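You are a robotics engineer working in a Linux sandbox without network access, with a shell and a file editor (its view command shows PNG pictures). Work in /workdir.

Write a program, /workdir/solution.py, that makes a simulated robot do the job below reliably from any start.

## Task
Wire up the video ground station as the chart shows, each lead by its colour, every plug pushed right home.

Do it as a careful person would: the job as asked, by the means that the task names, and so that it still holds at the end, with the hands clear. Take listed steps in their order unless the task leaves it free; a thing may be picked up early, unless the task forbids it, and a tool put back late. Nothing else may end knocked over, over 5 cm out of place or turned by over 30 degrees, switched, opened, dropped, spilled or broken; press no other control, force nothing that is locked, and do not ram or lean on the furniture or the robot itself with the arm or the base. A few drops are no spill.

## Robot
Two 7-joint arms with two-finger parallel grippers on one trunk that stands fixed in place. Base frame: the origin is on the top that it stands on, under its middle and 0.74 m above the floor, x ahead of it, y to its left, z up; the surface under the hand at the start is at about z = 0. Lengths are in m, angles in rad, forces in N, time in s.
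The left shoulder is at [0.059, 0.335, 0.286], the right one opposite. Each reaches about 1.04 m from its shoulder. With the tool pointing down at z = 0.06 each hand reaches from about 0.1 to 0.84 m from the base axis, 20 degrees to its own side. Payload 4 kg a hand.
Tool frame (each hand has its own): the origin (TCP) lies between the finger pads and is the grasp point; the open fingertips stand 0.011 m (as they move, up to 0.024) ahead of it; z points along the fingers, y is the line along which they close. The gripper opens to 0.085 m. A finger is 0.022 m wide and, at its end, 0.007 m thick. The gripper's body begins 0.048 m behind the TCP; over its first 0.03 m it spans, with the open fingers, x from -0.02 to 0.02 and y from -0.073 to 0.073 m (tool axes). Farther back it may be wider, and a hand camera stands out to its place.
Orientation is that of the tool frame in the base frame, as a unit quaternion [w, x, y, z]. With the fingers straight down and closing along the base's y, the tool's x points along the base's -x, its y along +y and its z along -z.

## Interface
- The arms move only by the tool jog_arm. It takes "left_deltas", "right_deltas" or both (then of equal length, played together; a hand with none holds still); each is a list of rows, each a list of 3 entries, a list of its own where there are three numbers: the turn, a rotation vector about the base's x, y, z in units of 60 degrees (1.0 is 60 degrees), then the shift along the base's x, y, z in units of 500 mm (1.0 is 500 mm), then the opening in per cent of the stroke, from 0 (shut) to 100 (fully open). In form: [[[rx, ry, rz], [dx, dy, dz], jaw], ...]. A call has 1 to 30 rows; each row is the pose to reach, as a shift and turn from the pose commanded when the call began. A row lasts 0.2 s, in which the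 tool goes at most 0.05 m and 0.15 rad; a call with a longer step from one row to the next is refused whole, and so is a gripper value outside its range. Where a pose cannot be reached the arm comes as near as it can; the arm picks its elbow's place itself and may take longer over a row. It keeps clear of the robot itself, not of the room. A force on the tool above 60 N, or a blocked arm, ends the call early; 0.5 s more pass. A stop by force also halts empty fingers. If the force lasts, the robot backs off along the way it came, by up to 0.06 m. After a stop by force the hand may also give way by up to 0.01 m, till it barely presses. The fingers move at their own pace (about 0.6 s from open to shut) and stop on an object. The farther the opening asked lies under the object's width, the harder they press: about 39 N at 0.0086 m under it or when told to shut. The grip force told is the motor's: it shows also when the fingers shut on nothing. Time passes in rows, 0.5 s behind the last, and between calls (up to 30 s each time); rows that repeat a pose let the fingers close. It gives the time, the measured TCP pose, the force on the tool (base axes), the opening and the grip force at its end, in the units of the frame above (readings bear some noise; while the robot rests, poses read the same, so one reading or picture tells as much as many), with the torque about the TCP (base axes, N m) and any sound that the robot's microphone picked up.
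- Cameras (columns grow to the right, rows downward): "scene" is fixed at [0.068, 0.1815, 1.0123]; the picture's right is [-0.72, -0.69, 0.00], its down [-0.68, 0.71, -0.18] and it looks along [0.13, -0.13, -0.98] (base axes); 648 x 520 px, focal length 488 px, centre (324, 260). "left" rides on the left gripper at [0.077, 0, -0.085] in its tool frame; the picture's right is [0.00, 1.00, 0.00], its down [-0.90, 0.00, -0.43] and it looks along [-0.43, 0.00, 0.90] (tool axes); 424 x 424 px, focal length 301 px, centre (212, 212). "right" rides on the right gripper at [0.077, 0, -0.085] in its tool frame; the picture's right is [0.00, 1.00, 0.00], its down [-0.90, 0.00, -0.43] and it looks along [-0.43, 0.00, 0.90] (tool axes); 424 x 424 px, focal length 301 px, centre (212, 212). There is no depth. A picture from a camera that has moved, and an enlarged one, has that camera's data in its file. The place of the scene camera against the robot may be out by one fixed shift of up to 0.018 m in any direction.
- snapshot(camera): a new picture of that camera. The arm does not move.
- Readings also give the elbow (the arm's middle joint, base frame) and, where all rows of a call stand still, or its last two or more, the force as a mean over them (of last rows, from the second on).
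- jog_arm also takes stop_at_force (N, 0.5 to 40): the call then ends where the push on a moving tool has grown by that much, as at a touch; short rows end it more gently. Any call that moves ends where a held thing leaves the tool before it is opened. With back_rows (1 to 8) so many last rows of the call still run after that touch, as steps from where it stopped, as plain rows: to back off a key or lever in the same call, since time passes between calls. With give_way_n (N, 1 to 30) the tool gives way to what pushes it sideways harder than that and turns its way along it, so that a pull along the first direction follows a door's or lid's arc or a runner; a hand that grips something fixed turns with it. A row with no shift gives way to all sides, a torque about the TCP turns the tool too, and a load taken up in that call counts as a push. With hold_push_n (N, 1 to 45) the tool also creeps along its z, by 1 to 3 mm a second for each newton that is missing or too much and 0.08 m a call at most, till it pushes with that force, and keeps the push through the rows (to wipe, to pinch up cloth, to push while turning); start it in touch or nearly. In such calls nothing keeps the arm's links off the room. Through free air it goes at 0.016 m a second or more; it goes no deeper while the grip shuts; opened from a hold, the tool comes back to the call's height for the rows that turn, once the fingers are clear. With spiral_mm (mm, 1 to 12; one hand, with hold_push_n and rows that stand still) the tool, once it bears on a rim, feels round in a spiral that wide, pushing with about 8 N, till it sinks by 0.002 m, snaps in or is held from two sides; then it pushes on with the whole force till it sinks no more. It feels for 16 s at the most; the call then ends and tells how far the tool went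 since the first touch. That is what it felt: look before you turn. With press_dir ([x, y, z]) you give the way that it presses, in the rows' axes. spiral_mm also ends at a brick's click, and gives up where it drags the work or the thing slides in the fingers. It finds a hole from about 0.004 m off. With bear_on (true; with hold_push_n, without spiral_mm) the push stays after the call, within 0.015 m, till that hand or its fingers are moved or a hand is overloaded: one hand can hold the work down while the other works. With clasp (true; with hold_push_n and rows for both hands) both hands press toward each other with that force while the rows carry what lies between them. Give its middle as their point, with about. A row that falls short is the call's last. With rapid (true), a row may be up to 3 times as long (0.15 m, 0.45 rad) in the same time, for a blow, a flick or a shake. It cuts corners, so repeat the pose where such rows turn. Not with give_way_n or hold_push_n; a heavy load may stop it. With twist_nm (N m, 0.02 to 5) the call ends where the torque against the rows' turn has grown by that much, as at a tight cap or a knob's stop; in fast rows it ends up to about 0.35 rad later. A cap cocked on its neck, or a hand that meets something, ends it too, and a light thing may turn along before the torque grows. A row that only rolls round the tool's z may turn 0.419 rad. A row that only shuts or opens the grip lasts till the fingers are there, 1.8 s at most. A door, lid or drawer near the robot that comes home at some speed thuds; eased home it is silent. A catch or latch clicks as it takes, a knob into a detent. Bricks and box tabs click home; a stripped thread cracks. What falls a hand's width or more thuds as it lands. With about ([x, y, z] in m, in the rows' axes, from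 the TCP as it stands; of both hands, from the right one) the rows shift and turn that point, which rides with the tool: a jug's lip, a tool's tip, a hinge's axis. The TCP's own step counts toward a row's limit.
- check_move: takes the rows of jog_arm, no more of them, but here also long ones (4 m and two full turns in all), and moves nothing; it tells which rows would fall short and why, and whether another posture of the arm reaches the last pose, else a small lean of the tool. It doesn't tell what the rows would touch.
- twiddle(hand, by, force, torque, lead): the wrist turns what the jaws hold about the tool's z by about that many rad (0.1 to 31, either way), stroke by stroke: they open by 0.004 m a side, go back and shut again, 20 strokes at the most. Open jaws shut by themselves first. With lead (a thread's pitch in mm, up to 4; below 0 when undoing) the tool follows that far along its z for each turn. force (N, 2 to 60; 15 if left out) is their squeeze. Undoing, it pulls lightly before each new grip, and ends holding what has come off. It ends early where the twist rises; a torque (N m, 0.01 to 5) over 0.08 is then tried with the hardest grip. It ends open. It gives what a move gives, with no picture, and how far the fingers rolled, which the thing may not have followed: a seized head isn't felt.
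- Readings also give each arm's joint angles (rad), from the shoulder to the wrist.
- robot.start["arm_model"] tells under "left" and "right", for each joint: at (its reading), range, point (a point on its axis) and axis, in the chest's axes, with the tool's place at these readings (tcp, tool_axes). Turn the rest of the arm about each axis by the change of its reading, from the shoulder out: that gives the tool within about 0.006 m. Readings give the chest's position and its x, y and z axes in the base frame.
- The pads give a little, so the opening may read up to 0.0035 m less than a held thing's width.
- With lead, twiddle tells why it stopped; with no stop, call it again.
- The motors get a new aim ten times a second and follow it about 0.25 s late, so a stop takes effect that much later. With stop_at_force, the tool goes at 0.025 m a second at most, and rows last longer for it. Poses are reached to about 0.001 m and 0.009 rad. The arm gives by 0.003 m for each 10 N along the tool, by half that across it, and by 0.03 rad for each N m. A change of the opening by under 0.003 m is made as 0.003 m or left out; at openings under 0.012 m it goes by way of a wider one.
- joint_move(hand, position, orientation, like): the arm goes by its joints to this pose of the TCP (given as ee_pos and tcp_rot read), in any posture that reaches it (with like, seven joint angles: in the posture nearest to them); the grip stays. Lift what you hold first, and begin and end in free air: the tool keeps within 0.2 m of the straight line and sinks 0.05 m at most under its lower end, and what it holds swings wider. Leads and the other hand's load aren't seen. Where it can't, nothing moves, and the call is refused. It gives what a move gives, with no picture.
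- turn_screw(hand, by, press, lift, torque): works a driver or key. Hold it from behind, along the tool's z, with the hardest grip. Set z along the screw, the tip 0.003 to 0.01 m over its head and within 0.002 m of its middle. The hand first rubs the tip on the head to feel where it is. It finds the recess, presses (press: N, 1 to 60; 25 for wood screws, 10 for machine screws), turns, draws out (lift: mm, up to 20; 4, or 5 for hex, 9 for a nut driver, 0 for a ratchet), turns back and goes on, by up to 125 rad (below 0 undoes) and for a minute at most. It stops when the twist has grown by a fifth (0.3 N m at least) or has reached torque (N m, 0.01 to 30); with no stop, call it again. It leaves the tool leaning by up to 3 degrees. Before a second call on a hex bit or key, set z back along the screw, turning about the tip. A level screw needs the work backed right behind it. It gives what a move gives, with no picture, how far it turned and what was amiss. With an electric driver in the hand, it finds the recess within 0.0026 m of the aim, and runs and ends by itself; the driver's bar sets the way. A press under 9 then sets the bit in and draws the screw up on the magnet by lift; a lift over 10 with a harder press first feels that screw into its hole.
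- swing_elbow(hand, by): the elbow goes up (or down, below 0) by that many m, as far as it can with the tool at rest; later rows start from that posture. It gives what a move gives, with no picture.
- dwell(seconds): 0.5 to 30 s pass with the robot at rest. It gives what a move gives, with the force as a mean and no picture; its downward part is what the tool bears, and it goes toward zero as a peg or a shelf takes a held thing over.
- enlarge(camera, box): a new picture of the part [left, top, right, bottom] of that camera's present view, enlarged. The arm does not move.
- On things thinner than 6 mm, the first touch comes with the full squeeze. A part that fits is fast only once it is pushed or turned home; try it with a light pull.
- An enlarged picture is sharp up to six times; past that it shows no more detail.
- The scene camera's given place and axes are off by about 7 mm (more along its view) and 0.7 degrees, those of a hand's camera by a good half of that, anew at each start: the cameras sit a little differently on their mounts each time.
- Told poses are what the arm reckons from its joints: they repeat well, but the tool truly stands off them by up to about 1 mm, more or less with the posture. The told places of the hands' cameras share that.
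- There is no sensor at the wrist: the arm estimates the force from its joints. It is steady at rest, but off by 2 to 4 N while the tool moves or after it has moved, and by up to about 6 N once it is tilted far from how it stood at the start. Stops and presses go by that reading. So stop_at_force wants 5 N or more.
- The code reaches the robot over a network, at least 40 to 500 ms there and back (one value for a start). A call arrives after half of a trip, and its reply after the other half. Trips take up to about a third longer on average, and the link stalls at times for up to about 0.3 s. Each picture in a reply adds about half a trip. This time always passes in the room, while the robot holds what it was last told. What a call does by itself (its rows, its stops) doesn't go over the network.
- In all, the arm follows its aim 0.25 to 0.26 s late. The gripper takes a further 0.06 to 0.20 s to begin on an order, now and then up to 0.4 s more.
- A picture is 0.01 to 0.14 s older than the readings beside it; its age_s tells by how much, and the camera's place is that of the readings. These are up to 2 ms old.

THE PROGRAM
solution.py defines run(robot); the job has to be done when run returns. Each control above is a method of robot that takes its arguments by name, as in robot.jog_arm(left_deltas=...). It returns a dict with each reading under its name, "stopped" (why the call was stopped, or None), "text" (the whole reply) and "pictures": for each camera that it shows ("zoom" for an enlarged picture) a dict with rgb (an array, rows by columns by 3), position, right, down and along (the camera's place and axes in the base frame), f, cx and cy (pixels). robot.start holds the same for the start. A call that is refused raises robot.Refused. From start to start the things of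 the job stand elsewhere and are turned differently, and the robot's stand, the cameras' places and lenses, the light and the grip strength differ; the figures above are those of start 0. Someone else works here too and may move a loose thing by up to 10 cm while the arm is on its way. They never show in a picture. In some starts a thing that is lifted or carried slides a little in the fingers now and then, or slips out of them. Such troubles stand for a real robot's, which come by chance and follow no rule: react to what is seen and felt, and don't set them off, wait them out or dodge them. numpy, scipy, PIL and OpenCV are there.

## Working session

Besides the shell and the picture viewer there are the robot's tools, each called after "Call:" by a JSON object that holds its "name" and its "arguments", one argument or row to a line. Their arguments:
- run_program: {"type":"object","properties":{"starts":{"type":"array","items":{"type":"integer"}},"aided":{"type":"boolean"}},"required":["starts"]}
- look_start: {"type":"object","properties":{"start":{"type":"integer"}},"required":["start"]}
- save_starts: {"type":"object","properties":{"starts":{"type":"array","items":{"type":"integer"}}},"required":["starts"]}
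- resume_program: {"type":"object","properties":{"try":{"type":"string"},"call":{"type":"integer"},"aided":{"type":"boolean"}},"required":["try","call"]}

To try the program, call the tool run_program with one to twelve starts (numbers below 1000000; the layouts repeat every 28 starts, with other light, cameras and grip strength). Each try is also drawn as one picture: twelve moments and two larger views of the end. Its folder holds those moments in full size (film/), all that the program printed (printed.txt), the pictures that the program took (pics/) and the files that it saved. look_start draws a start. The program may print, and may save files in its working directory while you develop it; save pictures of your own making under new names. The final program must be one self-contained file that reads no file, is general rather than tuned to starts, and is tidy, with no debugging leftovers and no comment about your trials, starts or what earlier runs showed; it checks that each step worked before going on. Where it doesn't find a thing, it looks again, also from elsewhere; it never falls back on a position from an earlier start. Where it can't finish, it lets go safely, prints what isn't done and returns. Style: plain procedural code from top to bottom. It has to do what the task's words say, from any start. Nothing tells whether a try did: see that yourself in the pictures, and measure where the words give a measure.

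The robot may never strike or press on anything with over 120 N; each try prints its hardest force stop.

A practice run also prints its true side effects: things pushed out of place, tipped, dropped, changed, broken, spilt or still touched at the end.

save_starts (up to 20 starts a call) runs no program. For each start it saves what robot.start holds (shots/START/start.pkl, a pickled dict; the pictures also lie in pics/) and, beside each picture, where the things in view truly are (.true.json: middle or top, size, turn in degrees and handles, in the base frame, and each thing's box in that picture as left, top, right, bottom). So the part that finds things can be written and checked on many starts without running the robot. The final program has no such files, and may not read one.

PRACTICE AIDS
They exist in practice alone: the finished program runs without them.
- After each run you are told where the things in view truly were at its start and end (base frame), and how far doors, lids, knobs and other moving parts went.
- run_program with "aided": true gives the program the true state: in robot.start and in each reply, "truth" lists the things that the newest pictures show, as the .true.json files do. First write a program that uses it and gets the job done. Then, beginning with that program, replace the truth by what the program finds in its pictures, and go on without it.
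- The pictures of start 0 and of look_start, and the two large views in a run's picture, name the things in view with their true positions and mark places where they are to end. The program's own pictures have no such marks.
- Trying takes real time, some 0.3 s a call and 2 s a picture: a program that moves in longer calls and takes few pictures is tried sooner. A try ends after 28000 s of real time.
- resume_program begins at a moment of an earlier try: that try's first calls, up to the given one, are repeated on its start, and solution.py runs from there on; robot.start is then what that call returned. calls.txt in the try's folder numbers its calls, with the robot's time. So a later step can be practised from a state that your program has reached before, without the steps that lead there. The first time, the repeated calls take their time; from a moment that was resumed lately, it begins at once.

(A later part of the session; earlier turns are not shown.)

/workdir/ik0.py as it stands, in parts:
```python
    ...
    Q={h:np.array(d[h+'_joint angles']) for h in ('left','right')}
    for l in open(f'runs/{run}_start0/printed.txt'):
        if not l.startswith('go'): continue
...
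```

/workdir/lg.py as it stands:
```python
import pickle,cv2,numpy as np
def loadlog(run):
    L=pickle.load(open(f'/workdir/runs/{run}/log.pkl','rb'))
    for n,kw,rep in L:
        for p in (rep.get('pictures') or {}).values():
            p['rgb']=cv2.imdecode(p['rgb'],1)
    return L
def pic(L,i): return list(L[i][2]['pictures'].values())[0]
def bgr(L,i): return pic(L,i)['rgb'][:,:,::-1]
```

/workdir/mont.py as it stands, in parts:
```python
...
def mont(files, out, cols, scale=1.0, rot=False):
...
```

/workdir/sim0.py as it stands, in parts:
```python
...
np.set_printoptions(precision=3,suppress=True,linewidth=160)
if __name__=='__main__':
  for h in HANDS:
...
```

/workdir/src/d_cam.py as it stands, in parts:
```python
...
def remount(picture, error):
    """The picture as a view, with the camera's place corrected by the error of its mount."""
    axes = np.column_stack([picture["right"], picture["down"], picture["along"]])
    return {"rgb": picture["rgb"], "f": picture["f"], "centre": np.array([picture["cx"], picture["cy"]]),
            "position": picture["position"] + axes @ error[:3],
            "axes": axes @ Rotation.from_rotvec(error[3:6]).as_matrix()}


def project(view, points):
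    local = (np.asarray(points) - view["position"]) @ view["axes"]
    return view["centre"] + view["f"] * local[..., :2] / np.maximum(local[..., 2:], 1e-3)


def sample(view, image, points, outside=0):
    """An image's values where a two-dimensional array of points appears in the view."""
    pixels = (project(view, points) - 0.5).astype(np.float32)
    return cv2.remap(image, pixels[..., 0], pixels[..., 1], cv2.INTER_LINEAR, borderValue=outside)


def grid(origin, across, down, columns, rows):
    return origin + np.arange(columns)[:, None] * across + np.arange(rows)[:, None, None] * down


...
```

Call:
{"name": "run_program", "arguments": {
  "starts": [4,33,67,104,26,131,190,246],
  "aided": true
}}

```text
start 4: the program ran to its end; ended at 155 s after 83 calls; force stops 0; side effects: none; picture: runs/011_start4/film.png
truly, at the start (base frame, m): white power lead middle [0.214, 0.332, 0.003]; white power plug middle [0.287, 0.392, 0.006], turned -66.0 degrees; white power plug middle [0.307, 0.346, 0.006], turned -66.0 degrees; green video lead middle [0.144, 0.142, 0.002]; green video plug middle [0.261, 0.182, 0.006], turned -83.0 degrees; green video plug middle [0.267, 0.132, 0.006], turned -83.0 degrees; orange power lead middle [0.223, -0.059, 0.004]; orange power plug middle [0.285, 0.019, 0.006], turned -55.0 degrees; orange power plug middle [0.315, -0.012, 0.006], turned -46.0 degrees; red power lead middle [0.24, -0.098, 0.002]; red power plug middle [0.356, -0.064, 0.006], turned -85.0 degrees; red power plug middle [0.359, -0.114, 0.006], turned -86.0 degrees; yellow video lead middle [0.239, -0.157, 0.005]; yellow video plug middle [0.336, -0.165, 0.006], turned -108.0 degrees; yellow video plug middle [0.317, -0.211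, 0.006], turned -110.0 degrees; wiring chart middle [0.586, 0.06, 0.133], turned -90.0 degrees
truly, at the end (base frame, m): white power lead middle [0.214, 0.332, 0.003]; white power plug middle [0.287, 0.392, 0.006], turned -66.0 degrees; white power plug middle [0.307, 0.346, 0.006], turned -66.0 degrees; green video lead middle [0.144, 0.142, 0.002]; green video plug middle [0.261, 0.182, 0.006], turned -83.0 degrees; green video plug middle [0.267, 0.132, 0.006], turned -83.0 degrees; orange power lead middle [0.223, -0.059, 0.004]; orange power plug middle [0.285, 0.019, 0.006], turned -55.0 degrees; orange power plug middle [0.315, -0.012, 0.006], turned -46.0 degrees; red power lead middle [0.24, -0.098, 0.002]; red power plug middle [0.356, -0.064, 0.006], turned -85.0 degrees; red power plug middle [0.359, -0.114, 0.006], turned -86.0 degrees; yellow video lead middle [0.239, -0.157, 0.005]; yellow video plug middle [0.336, -0.165, 0.006], turned -108.0 degrees; yellow video plug middle [0.317, -0.211, 0.006], turned -110.0 degrees; wiring chart middle [0.586, 0.06, 0.133], turned -90.0 degrees
{'right': array([ 0.0006, -0.0043,  0.0031,  0.0032,  0.0005, -0.0048]), 'left': array([ 0.0018, -0.0008, -0.0031, -0.0029, -0.0044, -0.0018])} {'right': array([ 0.3897, -0.0003,  0.    ,  0.    ]), 'left': array([ 0.3908,  0.0004, -0.    , -0.0001])}
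[29] survey left [ 0.2972  0.3005  0.3013 -0.     -0.004   0.002 ]
[32] survey left [ 0.2973  0.03    0.3012 -0.     -0.002   0.004 ]
[34] survey left [ 0.2973 -0.2398  0.3018  0.004  -0.002  -0.002 ]
[35] inspect left (0.0, 0.2, 0.0)
[40] inspected {'name': 'yellow video plug', 'centre': [0.336, -0.165, 0.006], 'size': [0.012, 0.012, 0.051], 'yaw': -108.0, 'tilt': 88, 'foot_top_z': [0.0, 0.013]}
[43] hover left (0, 0.21)
[45] inspect left (0.0, 0.2, 0.0)
[50] inspected {'name': 'red power plug', 'centre': [0.356, -0.064, 0.006], 'size': [0.012, 0.012, 0.046], 'yaw': -85.0, 'tilt': 90, 'foot_top_z': [0.0, 0.012]}
[53] hover left (0, 0.21)
[55] inspect left (0.0, 0.0, 0.0)
[60] inspected {'name': 'orange power plug', 'centre': [0.285, 0.019, 0.006], 'size': [0.012, 0.012, 0.046], 'yaw': -55.0, 'tilt': 90, 'foot_top_z': [0.0, 0.012]}
[63] hover left (0, 0.21)
[68] inspect right (0.0, 0.0, 0.0)
[73] inspected {'name': 'green video plug', 'centre': [0.261, 0.182, 0.006], 'size': [0.012, 0.012, 0.051], 'yaw': -83.0, 'tilt': 90, 'foot_top_z': [0.0, 0.012]}
[76] hover right (0, 0.21)
[78] inspect right (0.0, 0.0, 0.5)
[83] inspected {'name': 'white power plug', 'centre': [0.287, 0.392, 0.006], 'size': [0.012, 0.012, 0.046], 'yaw': -66.0, 'tilt': 90, 'foot_top_z': [0.0, 0.012]}
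no path
real time 168

start 33: the program ran to its end; ended at 150 s after 83 calls; force stops 0; side effects: none; picture: runs/011_start33/film.png
truly, at the start (base frame, m): white power lead middle [0.231, 0.252, 0.003]; white power plug middle [0.314, 0.304, 0.006], turned -74.0 degrees; white power plug middle [0.323, 0.25, 0.006], turned -72.0 degrees; green video lead middle [0.221, 0.146, 0.003]; green video plug middle [0.33, 0.201, 0.006], turned -75.0 degrees; green video plug middle [0.346, 0.153, 0.006], turned -75.0 degrees; orange power lead middle [0.208, 0.031, 0.004]; orange power plug middle [0.302, 0.071, 0.006], turned -82.0 degrees; orange power plug middle [0.312, 0.02, 0.006], turned -83.0 degrees; red power lead middle [0.17, -0.169, 0.002]; red power plug middle [0.284, -0.125, 0.006], turned -81.0 degrees; red power plug middle [0.291, -0.175, 0.006], turned -81.0 degrees; yellow video lead middle [0.251, -0.332, 0.003]; yellow video plug middle [0.34, -0.302, 0.006], turned -81.0 degrees; yellow video plug middle [0.348, -0.351, 0.006], turned -81.0 degrees; wiring chart middle [0.586, 0.06, 0.133], turned -90.0 degrees
truly, at the end (base frame, m): white power lead middle [0.231, 0.252, 0.003]; white power plug middle [0.314, 0.304, 0.006], turned -74.0 degrees; white power plug middle [0.323, 0.25, 0.006], turned -72.0 degrees; green video lead middle [0.221, 0.146, 0.003]; green video plug middle [0.33, 0.201, 0.006], turned -75.0 degrees; green video plug middle [0.346, 0.153, 0.006], turned -75.0 degrees; orange power lead middle [0.208, 0.031, 0.004]; orange power plug middle [0.302, 0.071, 0.006], turned -82.0 degrees; orange power plug middle [0.312, 0.02, 0.006], turned -83.0 degrees; red power lead middle [0.17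, -0.169, 0.002]; red power plug middle [0.284, -0.125, 0.006], turned -81.0 degrees; red power plug middle [0.291, -0.175, 0.006], turned -81.0 degrees; yellow video lead middle [0.251, -0.332, 0.003]; yellow video plug middle [0.34, -0.302, 0.006], turned -81.0 degrees; yellow video plug middle [0.348, -0.351, 0.006], turned -81.0 degrees; wiring chart middle [0.586, 0.06, 0.133], turned -90.0 degrees
{'right': array([ 0.0024, -0.0004, -0.0005, -0.0052, -0.0024, -0.003 ]), 'left': array([ 0.0033,  0.001 ,  0.0025, -0.0027, -0.0152, -0.0047])} {'right': array([ 0.3904,  0.0013, -0.    ,  0.0009]), 'left': array([ 0.389 ,  0.0007,  0.    , -0.0017])}
[29] survey left [ 0.2961  0.3012  0.3018 -0.002   0.      0.    ]
[32] survey left [ 0.2954  0.0306  0.3016  0.     -0.004   0.    ]
[34] survey left [ 0.2948 -0.239   0.301  -0.002  -0.004  -0.004 ]
[35] inspect left (0.4, 0.0, -0.25)
[40] inspected {'name': 'yellow video plug', 'centre': [0.34, -0.302, 0.006], 'size': [0.012, 0.012, 0.051], 'yaw': -81.0, 'tilt': 90, 'foot_top_z': [0.0, 0.012]}
no path
[41] inspect left (0.0, 0.0, 0.0)
[46] inspected {'name': 'red power plug', 'centre': [0.284, -0.125, 0.006], 'size': [0.012, 0.012, 0.046], 'yaw': -81.0, 'tilt': 90, 'foot_top_z': [0.0, 0.012]}
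[49] hover left (0, 0.21)
[51] inspect left (0.0, 0.0, 0.0)
[56] inspected {'name': 'orange power plug', 'centre': [0.302, 0.071, 0.006], 'size': [0.012, 0.012, 0.046], 'yaw': -82.0, 'tilt': 89, 'foot_top_z': [0.0, 0.013]}
[59] hover left (0, 0.21)
[61] inspect left (0.4, 0.0, 0.0)
[66] inspected {'name': 'green video plug', 'centre': [0.33, 0.201, 0.006], 'size': [0.012, 0.012, 0.051], 'yaw': -75.0, 'tilt': 90, 'foot_top_z': [0.0, 0.012]}
[72] hover right (0, 0.21)
[74] inspect right (0.0, 0.0, 0.25)
[79] inspected {'name': 'white power plug', 'centre': [0.314, 0.304, 0.006], 'size': [0.012, 0.012, 0.046], 'yaw': -74.0, 'tilt': 90, 'foot_top_z': [0.0, 0.012]}
[82] hover right (0, 0.21)
real time 158

start 67: the program ran to its end; ended at 186 s after 90 calls; force stops 0; side effects: none; picture: runs/011_start67/film.png
truly, at the start (base frame, m): white power lead middle [0.32, 0.232, 0.003]; white power plug middle [0.376, 0.308, 0.006], turned -53.0 degrees; white power plug middle [0.407, 0.268, 0.006], turned -52.0 degrees; green video lead middle [0.255, 0.12, 0.003]; green video plug middle [0.356, 0.193, 0.006], turned -64.0 degrees; green video plug middle [0.375, 0.147, 0.006], turned -68.0 degrees; orange power lead middle [0.308, 0.002, 0.003]; orange power plug middle [0.403, 0.033, 0.006], turned -89.0 degrees; orange power plug middle [0.411, -0.018, 0.006], turned -88.0 degrees; red power lead middle [0.278, -0.131, 0.002]; red power plug middle [0.397, -0.159, 0.006], turned -113.0 degrees; red power plug middle [0.375, -0.203, 0.006], turned -115.0 degrees; yellow video lead middle [0.317, -0.244, 0.003]; yellow video plug middle [0.407, -0.278, 0.006], turned -126.0 degrees; yellow video plug middle [0.377, -0.319, 0.006], turned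 -126.0 degrees; wiring chart middle [0.636, 0.06, 0.133], turned -90.0 degrees
truly, at the end (base frame, m): white power lead middle [0.32, 0.232, 0.003]; white power plug middle [0.376, 0.308, 0.006], turned -53.0 degrees; white power plug middle [0.407, 0.268, 0.006], turned -52.0 degrees; green video lead middle [0.255, 0.12, 0.003]; green video plug middle [0.356, 0.193, 0.006], turned -64.0 degrees; green video plug middle [0.375, 0.147, 0.006], turned -68.0 degrees; orange power lead middle [0.308, 0.002, 0.003]; orange power plug middle [0.403, 0.033, 0.006], turned -89.0 degrees; orange power plug middle [0.411, -0.018, 0.006], turned -88.0 degrees; red power lead middle [0.278, -0.131, 0.002]; red power plug middle [0.397, -0.159, 0.006], turned -113.0 degrees; red power plug middle [0.375, -0.203, 0.006], turned -115.0 degrees; yellow video lead middle [0.317, -0.244, 0.003]; yellow video plug middle [0.407, -0.278, 0.006], turned -126.0 degrees; yellow video plug middle [0.377, -0.319, 0.006], turned -126.0 degrees; wiring chart middle [0.636, 0.06, 0.133], turned -90.0 degrees
{'right': array([-0.0014, -0.0024,  0.0068,  0.0095, -0.0049,  0.0024]), 'left': array([-0.0009, -0.0028, -0.0024, -0.0029, -0.0053, -0.0008])} {'right': array([ 0.4407, -0.001 ,  0.    , -0.002 ]), 'left': array([0.44  , 0.0021, 0.    , 0.0014])}
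[25] survey left [ 0.3441  0.3125  0.3018  0.3987 -0.0024 -0.0016]
[27] survey left [ 0.346   0.0314  0.3013  0.002  -0.     -0.002 ]
[30] survey left [ 0.3464 -0.2384  0.3014  0.004   0.      0.    ]
[31] inspect left (0.4, 0.0, -0.25)
[36] inspected {'name': 'yellow video plug', 'centre': [0.407, -0.278, 0.006], 'size': [0.012, 0.012, 0.051], 'yaw': -126.0, 'tilt': 90, 'foot_top_z': [0.0, 0.012]}
no path
[39] inspect right (0.0, 0.0, 0.0)
[44] inspected {'name': 'red power plug', 'centre': [0.397, -0.159, 0.006], 'size': [0.012, 0.012, 0.046], 'yaw': -113.0, 'tilt': 90, 'foot_top_z': [0.0, 0.012]}
[50] hover left (0, 0.44)
[53] inspect left (0.0, 0.0, 0.0)
[58] inspected {'name': 'orange power plug', 'centre': [0.403, 0.033, 0.006], 'size': [0.012, 0.012, 0.046], 'yaw': -89.0, 'tilt': 90, 'foot_top_z': [0.0, 0.012]}
[61] hover left (0, 0.21)
[63] inspect left (0.4, 0.0, 0.0)
[68] inspected {'name': 'green video plug', 'centre': [0.356, 0.193, 0.006], 'size': [0.012, 0.012, 0.051], 'yaw': -64.0, 'tilt': 90, 'foot_top_z': [0.0, 0.012]}
[74] hover right (0, 0.21)
[79] inspect left (0.0, 0.0, 0.25)
[84] inspected {'name': 'white power plug', 'centre': [0.376, 0.308, 0.006], 'size': [0.012, 0.012, 0.046], 'yaw': -53.0, 'tilt': 90, 'foot_top_z': [0.0, 0.012]}
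[89] hover right (0, 0.21)
real time 191

start 104: the program ran to its end; ended at 181 s after 88 calls; force stops 0; side effects: none; picture: runs/011_start104/film.png
truly, at the start (base frame, m): white power lead middle [0.236, 0.336, 0.004]; white power plug middle [0.331, 0.33, 0.006], turned -111.0 degrees; white power plug middle [0.312, 0.282, 0.006], turned -108.0 degrees; green video lead middle [0.232, 0.228, 0.003]; green video plug middle [0.358, 0.234, 0.006], turned -99.0 degrees; green video plug middle [0.346, 0.183, 0.006], turned -94.0 degrees; orange power lead middle [0.216, 0.125, 0.003]; orange power plug middle [0.315, 0.132, 0.006], turned -103.0 degrees; orange power plug middle [0.313, 0.075, 0.006], turned -106.0 degrees; red power lead middle [0.19, -0.004, 0.002]; red power plug middle [0.304, -0.046, 0.006], turned -122.0 degrees; red power plug middle [0.277, -0.088, 0.006], turned -122.0 degrees; yellow video lead middle [0.209, -0.227, 0.003]; yellow video plug middle [0.298, -0.191, 0.006], turned -83.0 degrees; yellow video plug middle [0.304, -0.24, 0.006], turned -83.0 degrees; wiring chart middle [0.586, 0.06, 0.133], turned -90.0 degrees
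truly, at the end (base frame, m): white power lead middle [0.236, 0.336, 0.004]; white power plug middle [0.331, 0.33, 0.006], turned -111.0 degrees; white power plug middle [0.312, 0.282, 0.006], turned -108.0 degrees; green video lead middle [0.232, 0.228, 0.003]; green video plug middle [0.358, 0.234, 0.006], turned -99.0 degrees; green video plug middle [0.346, 0.183, 0.006], turned -94.0 degrees; orange power lead middle [0.216, 0.125, 0.003]; orange power plug middle [0.315, 0.132, 0.006], turned -103.0 degrees; orange power plug middle [0.313, 0.075, 0.006], turned -106.0 degrees; red power lead middle [0.19, -0.004, 0.002]; red power plug middle [0.304, -0.046, 0.006], turned -122.0 degrees; red power plug middle [0.277, -0.088, 0.006], turned -122.0 degrees; yellow video lead middle [0.209, -0.227, 0.003]; yellow video plug middle [0.298, -0.191, 0.006], turned -83.0 degrees; yellow video plug middle [0.304, -0.24, 0.006], turned -83.0 degrees; wiring chart middle [0.586, 0.06, 0.133], turned -90.0 degrees
{'right': array([ 0.0025, -0.0021,  0.0072,  0.0008,  0.0053, -0.0056]), 'left': array([ 0.003 ,  0.0031, -0.0004,  0.0073, -0.0002, -0.0053])} {'right': array([ 0.3902, -0.0001,  0.    , -0.0014]), 'left': array([ 0.3896,  0.0024, -0.    ,  0.002 ])}
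[28] survey left [ 0.2952  0.3018  0.302   0.002  -0.004   0.004 ]
[31] survey left [ 0.2956  0.0323  0.3013 -0.002   0.002   0.004 ]
[33] survey left [ 0.2962 -0.2381  0.3013  0.      0.002   0.    ]
[34] inspect left (0.0, 0.2, 0.0)
[39] inspected {'name': 'yellow video plug', 'centre': [0.298, -0.191, 0.006], 'size': [0.012, 0.012, 0.051], 'yaw': -83.0, 'tilt': 90, 'foot_top_z': [0.0, 0.012]}
[42] hover left (0, 0.21)
[44] inspect left (0.0, 0.0, 0.0)
[49] inspected {'name': 'red power plug', 'centre': [0.304, -0.046, 0.006], 'size': [0.012, 0.012, 0.046], 'yaw': -122.0, 'tilt': 90, 'foot_top_z': [0.0, 0.012]}
[52] hover left (0, 0.21)
[54] inspect left (0.0, 0.0, 0.0)
[59] inspected {'name': 'orange power plug', 'centre': [0.315, 0.132, 0.006], 'size': [0.012, 0.012, 0.046], 'yaw': -103.0, 'tilt': 89, 'foot_top_z': [0.0, 0.013]}
[65] hover right (0, 0.21)
[67] inspect right (0.0, 0.0, 0.25)
[72] inspected {'name': 'green video plug', 'centre': [0.358, 0.234, 0.006], 'size': [0.012, 0.012, 0.051], 'yaw': -99.0, 'tilt': 90, 'foot_top_z': [0.0, 0.012]}
[75] hover right (0, 0.21)
[77] inspect right (0.0, 0.2, 0.25)
[82] inspected {'name': 'white power plug', 'centre': [0.331, 0.33, 0.006], 'size': [0.012, 0.012, 0.046], 'yaw': -111.0, 'tilt': 90, 'foot_top_z': [0.0, 0.012]}
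[87] hover left (0, -0.21)
real time 179

start 26: the program ran to its end; ended at 181 s after 81 calls; force stops 0; side effects: none; picture: runs/011_start26/film.png
truly, at the start (base frame, m): white power lead middle [0.262, 0.41, 0.003]; white power plug middle [0.346, 0.451, 0.006], turned -79.0 degrees; white power plug middle [0.356, 0.402, 0.006], turned -79.0 degrees; green video lead middle [0.119, 0.171, 0.003]; green video plug middle [0.213, 0.251, 0.006], turned -60.0 degrees; green video plug middle [0.238, 0.208, 0.006], turned -62.0 degrees; orange power lead middle [0.206, 0.099, 0.002]; orange power plug middle [0.301, 0.139, 0.006], turned -82.0 degrees; orange power plug middle [0.309, 0.089, 0.006], turned -82.0 degrees; red power lead middle [0.195, -0.029, 0.002]; red power plug middle [0.299, 0.034, 0.006], turned -71.0 degrees; red power plug middle [0.315, -0.013, 0.006], turned -71.0 degrees; yellow video lead middle [0.211, -0.22, 0.003]; yellow video plug middle [0.275, -0.148, 0.006], turned -57.0 degrees; yellow video plug middle [0.302, -0.19, 0.006], turned -57.0 degrees; wiring chart middle [0.536, 0.11, 0.133], turned -90.0 degrees
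truly, at the end (base frame, m): white power lead middle [0.262, 0.41, 0.003]; white power plug middle [0.346, 0.451, 0.006], turned -79.0 degrees; white power plug middle [0.356, 0.402, 0.006], turned -79.0 degrees; green video lead middle [0.119, 0.171, 0.003]; green video plug middle [0.213, 0.251, 0.006], turned -60.0 degrees; green video plug middle [0.238, 0.208, 0.006], turned -62.0 degrees; orange power lead middle [0.206, 0.099, 0.002]; orange power plug middle [0.301, 0.139, 0.006], turned -82.0 degrees; orange power plug middle [0.309, 0.089, 0.006], turned -82.0 degrees; red power lead middle [0.195, -0.029, 0.002]; red power plug middle [0.299, 0.034, 0.006], turned -71.0 degrees; red power plug middle [0.315, -0.013, 0.006], turned -71.0 degrees; yellow video lead middle [0.211, -0.22, 0.003]; yellow video plug middle [0.275, -0.148, 0.006], turned -57.0 degrees; yellow video plug middle [0.302, -0.19, 0.006], turned -57.0 degrees; wiring chart middle [0.536, 0.11, 0.133], turned -90.0 degrees
{'right': array([-0.0011,  0.0008,  0.0034, -0.0024, -0.0005, -0.0036]), 'left': array([ 0.0053, -0.0009, -0.0015,  0.0041,  0.0064, -0.0105])} {'right': array([ 0.3388,  0.0511,  0.    , -0.0007]), 'left': array([ 0.3387,  0.0506, -0.    ,  0.0002])}
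[27] survey left [ 0.2454  0.3501  0.3018 -0.004  -0.006  -0.    ]
[30] survey left [ 0.2453  0.0804  0.3012  0.004  -0.     -0.002 ]
[32] survey left [ 0.2451 -0.1899  0.3011  0.004  -0.     -0.002 ]
[33] inspect left (0.4, 0.0, 0.0)
[38] inspected {'name': 'yellow video plug', 'centre': [0.275, -0.148, 0.006], 'size': [0.012, 0.012, 0.051], 'yaw': -57.0, 'tilt': 90, 'foot_top_z': [0.0, 0.012]}
no path
[40] inspect left (0.0, 0.0, 0.0)
[45] inspected {'name': 'red power plug', 'centre': [0.299, 0.034, 0.006], 'size': [0.012, 0.012, 0.046], 'yaw': -71.0, 'tilt': 90, 'foot_top_z': [0.0, 0.012]}
[49] hover left (0, 0.21)
[51] inspect left (0.0, 0.0, 0.0)
[56] inspected {'name': 'orange power plug', 'centre': [0.301, 0.139, 0.006], 'size': [0.012, 0.012, 0.046], 'yaw': -82.0, 'tilt': 90, 'foot_top_z': [0.0, 0.012]}
[63] hover right (0, 0.21)
[65] inspect right (0.0, 0.0, 0.25)
[70] inspected {'name': 'green video plug', 'centre': [0.213, 0.251, 0.006], 'size': [0.012, 0.012, 0.051], 'yaw': -60.0, 'tilt': 90, 'foot_top_z': [0.0, 0.012]}
[73] hover right (0, 0.21)
[76] inspect right (-0.4, 0.0, 0.5)
[81] inspected {'name': 'white power plug', 'centre': [0.346, 0.451, 0.006], 'size': [0.012, 0.012, 0.046], 'yaw': -79.0, 'tilt': 90, 'foot_top_z': [0.0, 0.012]}
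no path
real time 176

start 131: the program ran to its end; ended at 151 s after 79 calls; force stops 0; side effects: none; picture: runs/011_start131/film.png
truly, at the start (base frame, m): white power lead middle [0.278, 0.38, 0.003]; white power plug middle [0.367, 0.411, 0.006], turned -86.0 degrees; white power plug middle [0.371, 0.362, 0.006], turned -86.0 degrees; green video lead middle [0.121, 0.138, 0.002]; green video plug middle [0.256, 0.194, 0.006], turned -76.0 degrees; green video plug middle [0.222, 0.128, 0.006], turned -78.0 degrees; orange power lead middle [0.24, 0.053, 0.002]; orange power plug middle [0.345, 0.046, 0.006], turned -103.0 degrees; orange power plug middle [0.327, 0.001, 0.006], turned -109.0 degrees; red power lead middle [0.219, -0.139, 0.004]; red power plug middle [0.332, -0.094, 0.006], turned -81.0 degrees; red power plug middle [0.338, -0.144, 0.006], turned -82.0 degrees; yellow video lead middle [0.24, -0.261, 0.004]; yellow video plug middle [0.338, -0.262, 0.006], turned -102.0 degrees; yellow video plug middle [0.322, -0.309, 0.006], turned -106.0 degrees; wiring chart middle [0.586, 0.06, 0.133], turned -90.0 degrees
truly, at the end (base frame, m): white power lead middle [0.278, 0.38, 0.003]; white power plug middle [0.367, 0.411, 0.006], turned -86.0 degrees; white power plug middle [0.371, 0.362, 0.006], turned -86.0 degrees; green video lead middle [0.121, 0.138, 0.002]; green video plug middle [0.256, 0.194, 0.006], turned -76.0 degrees; green video plug middle [0.222, 0.128, 0.006], turned -78.0 degrees; orange power lead middle [0.24, 0.053, 0.002]; orange power plug middle [0.345, 0.046, 0.006], turned -103.0 degrees; orange power plug middle [0.327, 0.001, 0.006], turned -109.0 degrees; red power lead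 middle [0.219, -0.139, 0.004]; red power plug middle [0.332, -0.094, 0.006], turned -81.0 degrees; red power plug middle [0.338, -0.144, 0.006], turned -82.0 degrees; yellow video lead middle [0.24, -0.261, 0.004]; yellow video plug middle [0.338, -0.262, 0.006], turned -102.0 degrees; yellow video plug middle [0.322, -0.309, 0.006], turned -106.0 degrees; wiring chart middle [0.586, 0.06, 0.133], turned -90.0 degrees
{'right': array([ 0.0031, -0.0019,  0.0057,  0.0022, -0.0015,  0.0026]), 'left': array([ 0.0016,  0.0013,  0.0041, -0.0066, -0.0036, -0.0004])} {'right': array([ 0.39  , -0.0005,  0.    , -0.0002]), 'left': array([0.3909, 0.0011, 0.    , 0.    ])}
[27] survey left [ 0.2974  0.3016  0.3018  0.004   0.002  -0.    ]
[30] survey left [0.2973 0.0309 0.3016 0.     0.     0.    ]
[33] survey left [ 0.2974 -0.2386  0.3013  0.002  -0.002  -0.002 ]
[34] inspect left (0.4, 0.0, -0.25)
[39] inspected {'name': 'yellow video plug', 'centre': [0.338, -0.262, 0.006], 'size': [0.012, 0.012, 0.051], 'yaw': -102.0, 'tilt': 90, 'foot_top_z': [0.0, 0.012]}
no path
[40] inspect left (0.0, 0.0, 0.0)
[45] inspected {'name': 'red power plug', 'centre': [0.332, -0.094, 0.006], 'size': [0.012, 0.012, 0.046], 'yaw': -81.0, 'tilt': 90, 'foot_top_z': [0.0, 0.012]}
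[49] hover left (0, 0.21)
[51] inspect left (0.0, 0.0, 0.0)
[56] inspected {'name': 'orange power plug', 'centre': [0.345, 0.046, 0.006], 'size': [0.012, 0.012, 0.046], 'yaw': -103.0, 'tilt': 90, 'foot_top_z': [0.0, 0.012]}
[59] hover left (0, 0.21)
[61] inspect left (0.4, 0.0, 0.0)
[66] inspected {'name': 'green video plug', 'centre': [0.256, 0.194, 0.006], 'size': [0.012, 0.012, 0.051], 'yaw': -76.0, 'tilt': 90, 'foot_top_z': [0.0, 0.012]}
[72] hover right (0, 0.21)
[74] inspect right (-0.4, 0.0, 0.5)
[79] inspected {'name': 'white power plug', 'centre': [0.367, 0.411, 0.006], 'size': [0.012, 0.012, 0.046], 'yaw': -86.0, 'tilt': 90, 'foot_top_z': [0.0, 0.012]}
no path
real time 155

start 190: the program ran to its end; ended at 193 s after 89 calls; force stops 0; side effects: none; picture: runs/011_start190/film.png
truly, at the start (base frame, m): white power lead middle [0.182, 0.412, 0.003]; white power plug middle [0.274, 0.43, 0.006], turned -95.0 degrees; white power plug middle [0.27, 0.38, 0.006], turned -95.0 degrees; green video lead middle [0.222, 0.311, 0.003]; green video plug middle [0.354, 0.262, 0.006], turned -125.0 degrees; green video plug middle [0.325, 0.221, 0.006], turned -125.0 degrees; orange power lead middle [0.222, 0.123, 0.002]; orange power plug middle [0.32, 0.097, 0.006], turned -115.0 degrees; orange power plug middle [0.299, 0.053, 0.006], turned -122.0 degrees; red power lead middle [0.151, 0.011, 0.002]; red power plug middle [0.272, 0.004, 0.006], turned -106.0 degrees; red power plug middle [0.259, -0.045, 0.006], turned -106.0 degrees; yellow video lead middle [0.225, -0.096, 0.003]; yellow video plug middle [0.321, -0.102, 0.006], turned -109.0 degrees; yellow video plug middle [0.305, -0.149, 0.006], turned -109.0 degrees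; wiring chart middle [0.588, 0.171, 0.133], turned -90.0 degrees
truly, at the end (base frame, m): white power lead middle [0.182, 0.412, 0.003]; white power plug middle [0.274, 0.43, 0.006], turned -95.0 degrees; green video lead middle [0.222, 0.311, 0.003]; green video plug middle [0.354, 0.262, 0.006], turned -125.0 degrees; green video plug middle [0.325, 0.221, 0.006], turned -125.0 degrees; orange power lead middle [0.222, 0.123, 0.002]; orange power plug middle [0.32, 0.097, 0.006], turned -115.0 degrees; orange power plug middle [0.299, 0.053, 0.006], turned -122.0 degrees; red power lead middle [0.151, 0.011, 0.002]; red power plug middle [0.272, 0.004, 0.006], turned -106.0 degrees; red power plug middle [0.259, -0.045, 0.006], turned -106.0 degrees; yellow video lead middle [0.225, -0.096, 0.003]; yellow video plug middle [0.321, -0.102, 0.006], turned -109.0 degrees; yellow video plug middle [0.305, -0.149, 0.006], turned -109.0 degrees; wiring chart middle [0.588, 0.171, 0.133], turned -90.0 degrees
{'right': array([ 0.0007,  0.002 , -0.0043, -0.0002, -0.007 , -0.0064]), 'left': array([-0.0047, -0.0002,  0.0043,  0.0019, -0.0066, -0.0009])} {'right': array([ 0.3894,  0.1004, -0.    , -0.0011]), 'left': array([ 0.3898,  0.1   , -0.    ,  0.0015])}
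[27] survey left [0.2958 0.3997 0.3013 0.     0.002  0.004 ]
[30] survey left [ 0.2963  0.1297  0.3016 -0.002   0.004   0.004 ]
[32] survey left [ 0.2968 -0.1402  0.3016 -0.004   0.002   0.002 ]
[33] inspect left (0.4, 0.0, 0.0)
[38] inspected {'name': 'yellow video plug', 'centre': [0.321, -0.102, 0.006], 'size': [0.012, 0.012, 0.051], 'yaw': -109.0, 'tilt': 90, 'foot_top_z': [0.0, 0.012]}
[42] hover left (0, 0.21)
[44] inspect left (0.0, 0.0, 0.0)
[49] inspected {'name': 'red power plug', 'centre': [0.272, 0.004, 0.006], 'size': [0.012, 0.012, 0.046], 'yaw': -106.0, 'tilt': 90, 'foot_top_z': [0.0, 0.012]}
[52] hover left (0, 0.21)
[54] inspect left (0.0, 0.0, 0.0)
[59] inspected {'name': 'orange power plug', 'centre': [0.32, 0.097, 0.006], 'size': [0.012, 0.012, 0.046], 'yaw': -115.0, 'tilt': 90, 'foot_top_z': [0.0, 0.012]}
[64] hover right (0, 0.21)
[66] inspect right (0.0, 0.0, 0.25)
[71] inspected {'name': 'green video plug', 'centre': [0.354, 0.262, 0.006], 'size': [0.012, 0.012, 0.051], 'yaw': -125.0, 'tilt': 90, 'foot_top_z': [0.0, 0.012]}
[74] hover right (0, 0.21)
[76] inspect right (0.0, 0.0, 0.5)
[81] inspected {'name': 'white power plug', 'centre': [0.274, 0.43, 0.006], 'size': [0.012, 0.012, 0.046], 'yaw': -95.0, 'tilt': 90, 'foot_top_z': [0.0, 0.012]}
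[88] hover left (0, -0.21)
real time 193

start 246: the program ran to its end; ended at 204 s after 89 calls; force stops 0; side effects: none; picture: runs/011_start246/film.png
truly, at the start (base frame, m): white power lead middle [0.182, 0.412, 0.003]; white power plug middle [0.274, 0.43, 0.006], turned -95.0 degrees; white power plug middle [0.27, 0.38, 0.006], turned -95.0 degrees; green video lead middle [0.222, 0.311, 0.003]; green video plug middle [0.354, 0.262, 0.006], turned -125.0 degrees; green video plug middle [0.325, 0.221, 0.006], turned -125.0 degrees; orange power lead middle [0.222, 0.123, 0.002]; orange power plug middle [0.32, 0.097, 0.006], turned -115.0 degrees; orange power plug middle [0.299, 0.053, 0.006], turned -122.0 degrees; red power lead middle [0.151, 0.011, 0.002]; red power plug middle [0.272, 0.004, 0.006], turned -106.0 degrees; red power plug middle [0.259, -0.045, 0.006], turned -106.0 degrees; yellow video lead middle [0.225, -0.096, 0.003]; yellow video plug middle [0.321, -0.102, 0.006], turned -109.0 degrees; yellow video plug middle [0.305, -0.149, 0.006], turned -109.0 degrees; wiring chart middle [0.588, 0.171, 0.133], turned -90.0 degrees
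truly, at the end (base frame, m): white power lead middle [0.182, 0.412, 0.003]; white power plug middle [0.274, 0.43, 0.006], turned -95.0 degrees; white power plug middle [0.27, 0.38, 0.006], turned -95.0 degrees; green video lead middle [0.222, 0.311, 0.003]; green video plug middle [0.354, 0.262, 0.006], turned -125.0 degrees; green video plug middle [0.325, 0.221, 0.006], turned -125.0 degrees; orange power lead middle [0.222, 0.123, 0.002]; orange power plug middle [0.32, 0.097, 0.006], turned -115.0 degrees; orange power plug middle [0.299, 0.053, 0.006], turned -122.0 degrees; red power lead middle [0.151, 0.011, 0.002]; red power plug middle [0.272, 0.004, 0.006], turned -106.0 degrees; red power plug middle [0.259, -0.045, 0.006], turned -106.0 degrees; yellow video lead middle [0.225, -0.096, 0.003]; yellow video plug middle [0.321, -0.102, 0.006], turned -109.0 degrees; yellow video plug middle [0.305, -0.149, 0.006], turned -109.0 degrees; wiring chart middle [0.588, 0.171, 0.133], turned -90.0 degrees
{'right': array([ 0.0044, -0.0003,  0.0049,  0.0014, -0.002 , -0.0012]), 'left': array([ 0.0004, -0.0046,  0.0085,  0.0038,  0.0035, -0.0007])} {'right': array([ 0.3912,  0.1006,  0.    , -0.0019]), 'left': array([ 0.3898,  0.1005,  0.0001, -0.0005])}
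[27] survey left [ 0.2965  0.4013  0.3016  0.      0.     -0.002 ]
[30] survey left [ 0.2965  0.1306  0.3016 -0.002  -0.002   0.002 ]
[32] survey left [ 0.2959 -0.1396  0.3021  0.004  -0.002   0.004 ]
[33] inspect left (0.4, 0.0, 0.0)
[38] inspected {'name': 'yellow video plug', 'centre': [0.321, -0.102, 0.006], 'size': [0.012, 0.012, 0.051], 'yaw': -109.0, 'tilt': 90, 'foot_top_z': [0.0, 0.012]}
[42] hover left (0, 0.21)
[44] inspect left (0.0, 0.0, 0.0)
[49] inspected {'name': 'red power plug', 'centre': [0.272, 0.004, 0.006], 'size': [0.012, 0.012, 0.046], 'yaw': -106.0, 'tilt': 90, 'foot_top_z': [0.0, 0.012]}
[52] hover left (0, 0.21)
[54] inspect left (0.0, 0.0, 0.0)
[59] inspected {'name': 'orange power plug', 'centre': [0.32, 0.097, 0.006], 'size': [0.012, 0.012, 0.046], 'yaw': -115.0, 'tilt': 90, 'foot_top_z': [0.0, 0.012]}
[64] hover right (0, 0.21)
[66] inspect right (0.0, 0.0, 0.25)
[71] inspected {'name': 'green video plug', 'centre': [0.354, 0.262, 0.006], 'size': [0.012, 0.012, 0.051], 'yaw': -125.0, 'tilt': 90, 'foot_top_z': [0.0, 0.012]}
[74] hover right (0, 0.21)
[76] inspect right (0.0, 0.0, 0.5)
[81] inspected {'name': 'white power plug', 'centre': [0.274, 0.43, 0.006], 'size': [0.012, 0.012, 0.046], 'yaw': -95.0, 'tilt': 90, 'foot_top_z': [0.0, 0.012]}
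[88] hover left (0, -0.21)
real time 199
```

```bash
cd /workdir; cat > data.py <<'EOF'
from sim0 import *
from lg import *; from mont import *
import glob,re
from numpy import array
def runs(pat='01[01]_*'):
    for d in sorted(glob.glob('/workdir/runs/'+pat)):
        t=open(d+'/printed.txt').read().split('\n'); l=t[0]
        i=l.index('} {'); mounts=eval(l[:i+1]); st=eval(l[i+2:])
        L=loadlog(d.split('/')[-1])
        yield d.split('/')[-1],L,mounts,st,t
def items(L,mounts,t):
    out=[]
    for k,l in enumerate(t):
        m=re.match(r'\[(\d+)\] survey (\w+)',l)
        if m: out.append(('survey',m[2],[remount(pic(L,int(m[1])),mounts[m[2]])],L[int(m[1])][2]['truth']))
        m=re.match(r'\[(\d+)\] inspect (\w+)',l)
        if m:
            tr=eval(t[k+1][t[k+1].index('{'):]); n=int(m[1])
            out.append(('inspect',m[2],[remount(pic(L,n+i),mounts[m[2]]) for i in (1,3,5)],tr))
        m=re.match(r'\[(\d+)\] hover (\w+)',l)
        if m: out.append(('hover',m[2],[remount(pic(L,int(m[1])),mounts[m[2]])],tr))
    return out
if __name__=='__main__':
    D=[(n,st,items(L,m,t)) for n,L,m,st,t in runs()]
    pickle.dump(D,open('D.pkl','wb'))
    C={}
    for n,st,its in D:
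        for kind,h,vs,tr in its:
            for v in vs:
                for t in (tr if kind=='survey' else [tr]):
                    if 'plug' not in t['name']: continue
                    uv=project(v,np.array(t['centre'])+[0,0,0.004]).astype(int)
                    if not(5<uv[0]<418 and 5<uv[1]<(235 if kind=='survey' else 418)): continue
                    c=v['rgb'][uv[1]-1:uv[1]+2,uv[0]-1:uv[0]+2].reshape(-1,3).mean(0)
                    P=np.array(t['centre'])*[1,1,0]+grid(np.array([-0.05,-0.03,0]),np.array([0.003,0,0]),np.array([0,0.003,0]),20,20)
                    b=sample(v,v['rgb'],P).reshape(-1,3); b=np.median(b[b.sum(1)>0],0)
                    C.setdefault((t['name'].split()[0],kind=='survey'),[]).append(np.r_[c,b])
    for k in sorted(C):
        a=np.array(C[k])+4; l=np.log(a); d=l[:,:3]-l[:,3:]
        f=np.c_[d[:,0]-d[:,1],d[:,1]-d[:,2],np.log(a[:,:3].max(1)/a[:,3:].max(1)),l[:,3]-l[:,4],l[:,4]-l[:,5]]
        print(k,len(a),'rg,gb,br,table rg,gb'); print(np.percentile(f,[2,50,98],axis=0).T.round(2).tolist(),np.median(a,0)-4)
    ims=[v['rgb'][:,:,::-1] for n,st,its in D[3:] for kind,h,vs,tr in its[:2] for v in vs]
    mont(ims,'v/a.png',6,0.75,rot=True)
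EOF
python3 data.py
```

```text
('green', False) 40 rg,gb,br,table rg,gb
[[-1.05, -0.97, -0.75], [0.19, 0.24, 0.28], [0.03, 0.12, 0.25], [0.15, 0.23, 0.3], [0.29, 0.36, 0.42]] [ 49.333 109.944  58.889  94.5    75.     51.   ]
('green', True) 44 rg,gb,br,table rg,gb
[[-1.08, -1.0, -0.83], [0.2, 0.27, 0.3], [-0.01, 0.14, 0.29], [0.16, 0.23, 0.3], [0.28, 0.35, 0.43]] [ 68.611 154.278  79.944 131.25  102.     70.5  ]
('orange', False) 40 rg,gb,br,table rg,gb
[[0.23, 0.42, 0.47], [0.28, 0.47, 0.74], [0.46, 0.59, 0.67], [0.23, 0.29, 0.36], [0.29, 0.38, 0.46]] [200.556  98.333  35.278 104.5    80.     53.   ]
('orange', True) 40 rg,gb,br,table rg,gb
[[0.06, 0.31, 0.42], [0.25, 0.51, 0.64], [0.28, 0.5, 0.64], [0.24, 0.3, 0.39], [0.32, 0.38, 0.47]] [231.722 120.722  45.889 137.25   98.     65.5  ]
('red', False) 43 rg,gb,br,table rg,gb
[[0.59, 0.81, 0.97], [-0.23, -0.19, -0.12], [0.27, 0.44, 0.52], [0.26, 0.32, 0.38], [0.25, 0.31, 0.39]] [173.222  51.222  46.    111.     79.     56.   ]
('red', True) 44 rg,gb,br,table rg,gb
[[0.47, 0.75, 0.92], [-0.23, -0.2, -0.17], [0.27, 0.4, 0.52], [0.29, 0.32, 0.4], [0.28, 0.31, 0.36]] [226.056  70.389  62.944 149.    105.5    77.   ]
('white', False) 36 rg,gb,br,table rg,gb
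[[-0.24, -0.21, -0.18], [-0.27, -0.22, -0.16], [0.46, 0.61, 0.7], [0.24, 0.29, 0.32], [0.29, 0.37, 0.44]] [179.056 164.611 144.611  96.5    71.     48.   ]
('white', True) 23 rg,gb,br,table rg,gb
[[-0.27, -0.26, -0.19], [-0.31, -0.26, -0.22], [0.43, 0.54, 0.66], [0.2, 0.28, 0.32], [0.31, 0.35, 0.4]] [236.111 229.556 208.444 136.    100.     70.   ]
('yellow', False) 40 rg,gb,br,table rg,gb
[[-0.16, -0.09, -0.01], [0.66, 1.02, 1.45], [0.47, 0.6, 0.68], [0.21, 0.26, 0.34], [0.3, 0.36, 0.48]] [213.778 179.167  42.056 112.5    85.5    57.   ]
('yellow', True) 29 rg,gb,br,table rg,gb
[[-0.26, -0.18, -0.1], [0.26, 0.74, 1.25], [0.27, 0.47, 0.65], [0.21, 0.28, 0.35], [0.32, 0.37, 0.42]] [240.333 215.111  70.667 146.5   109.     74.   ]
```

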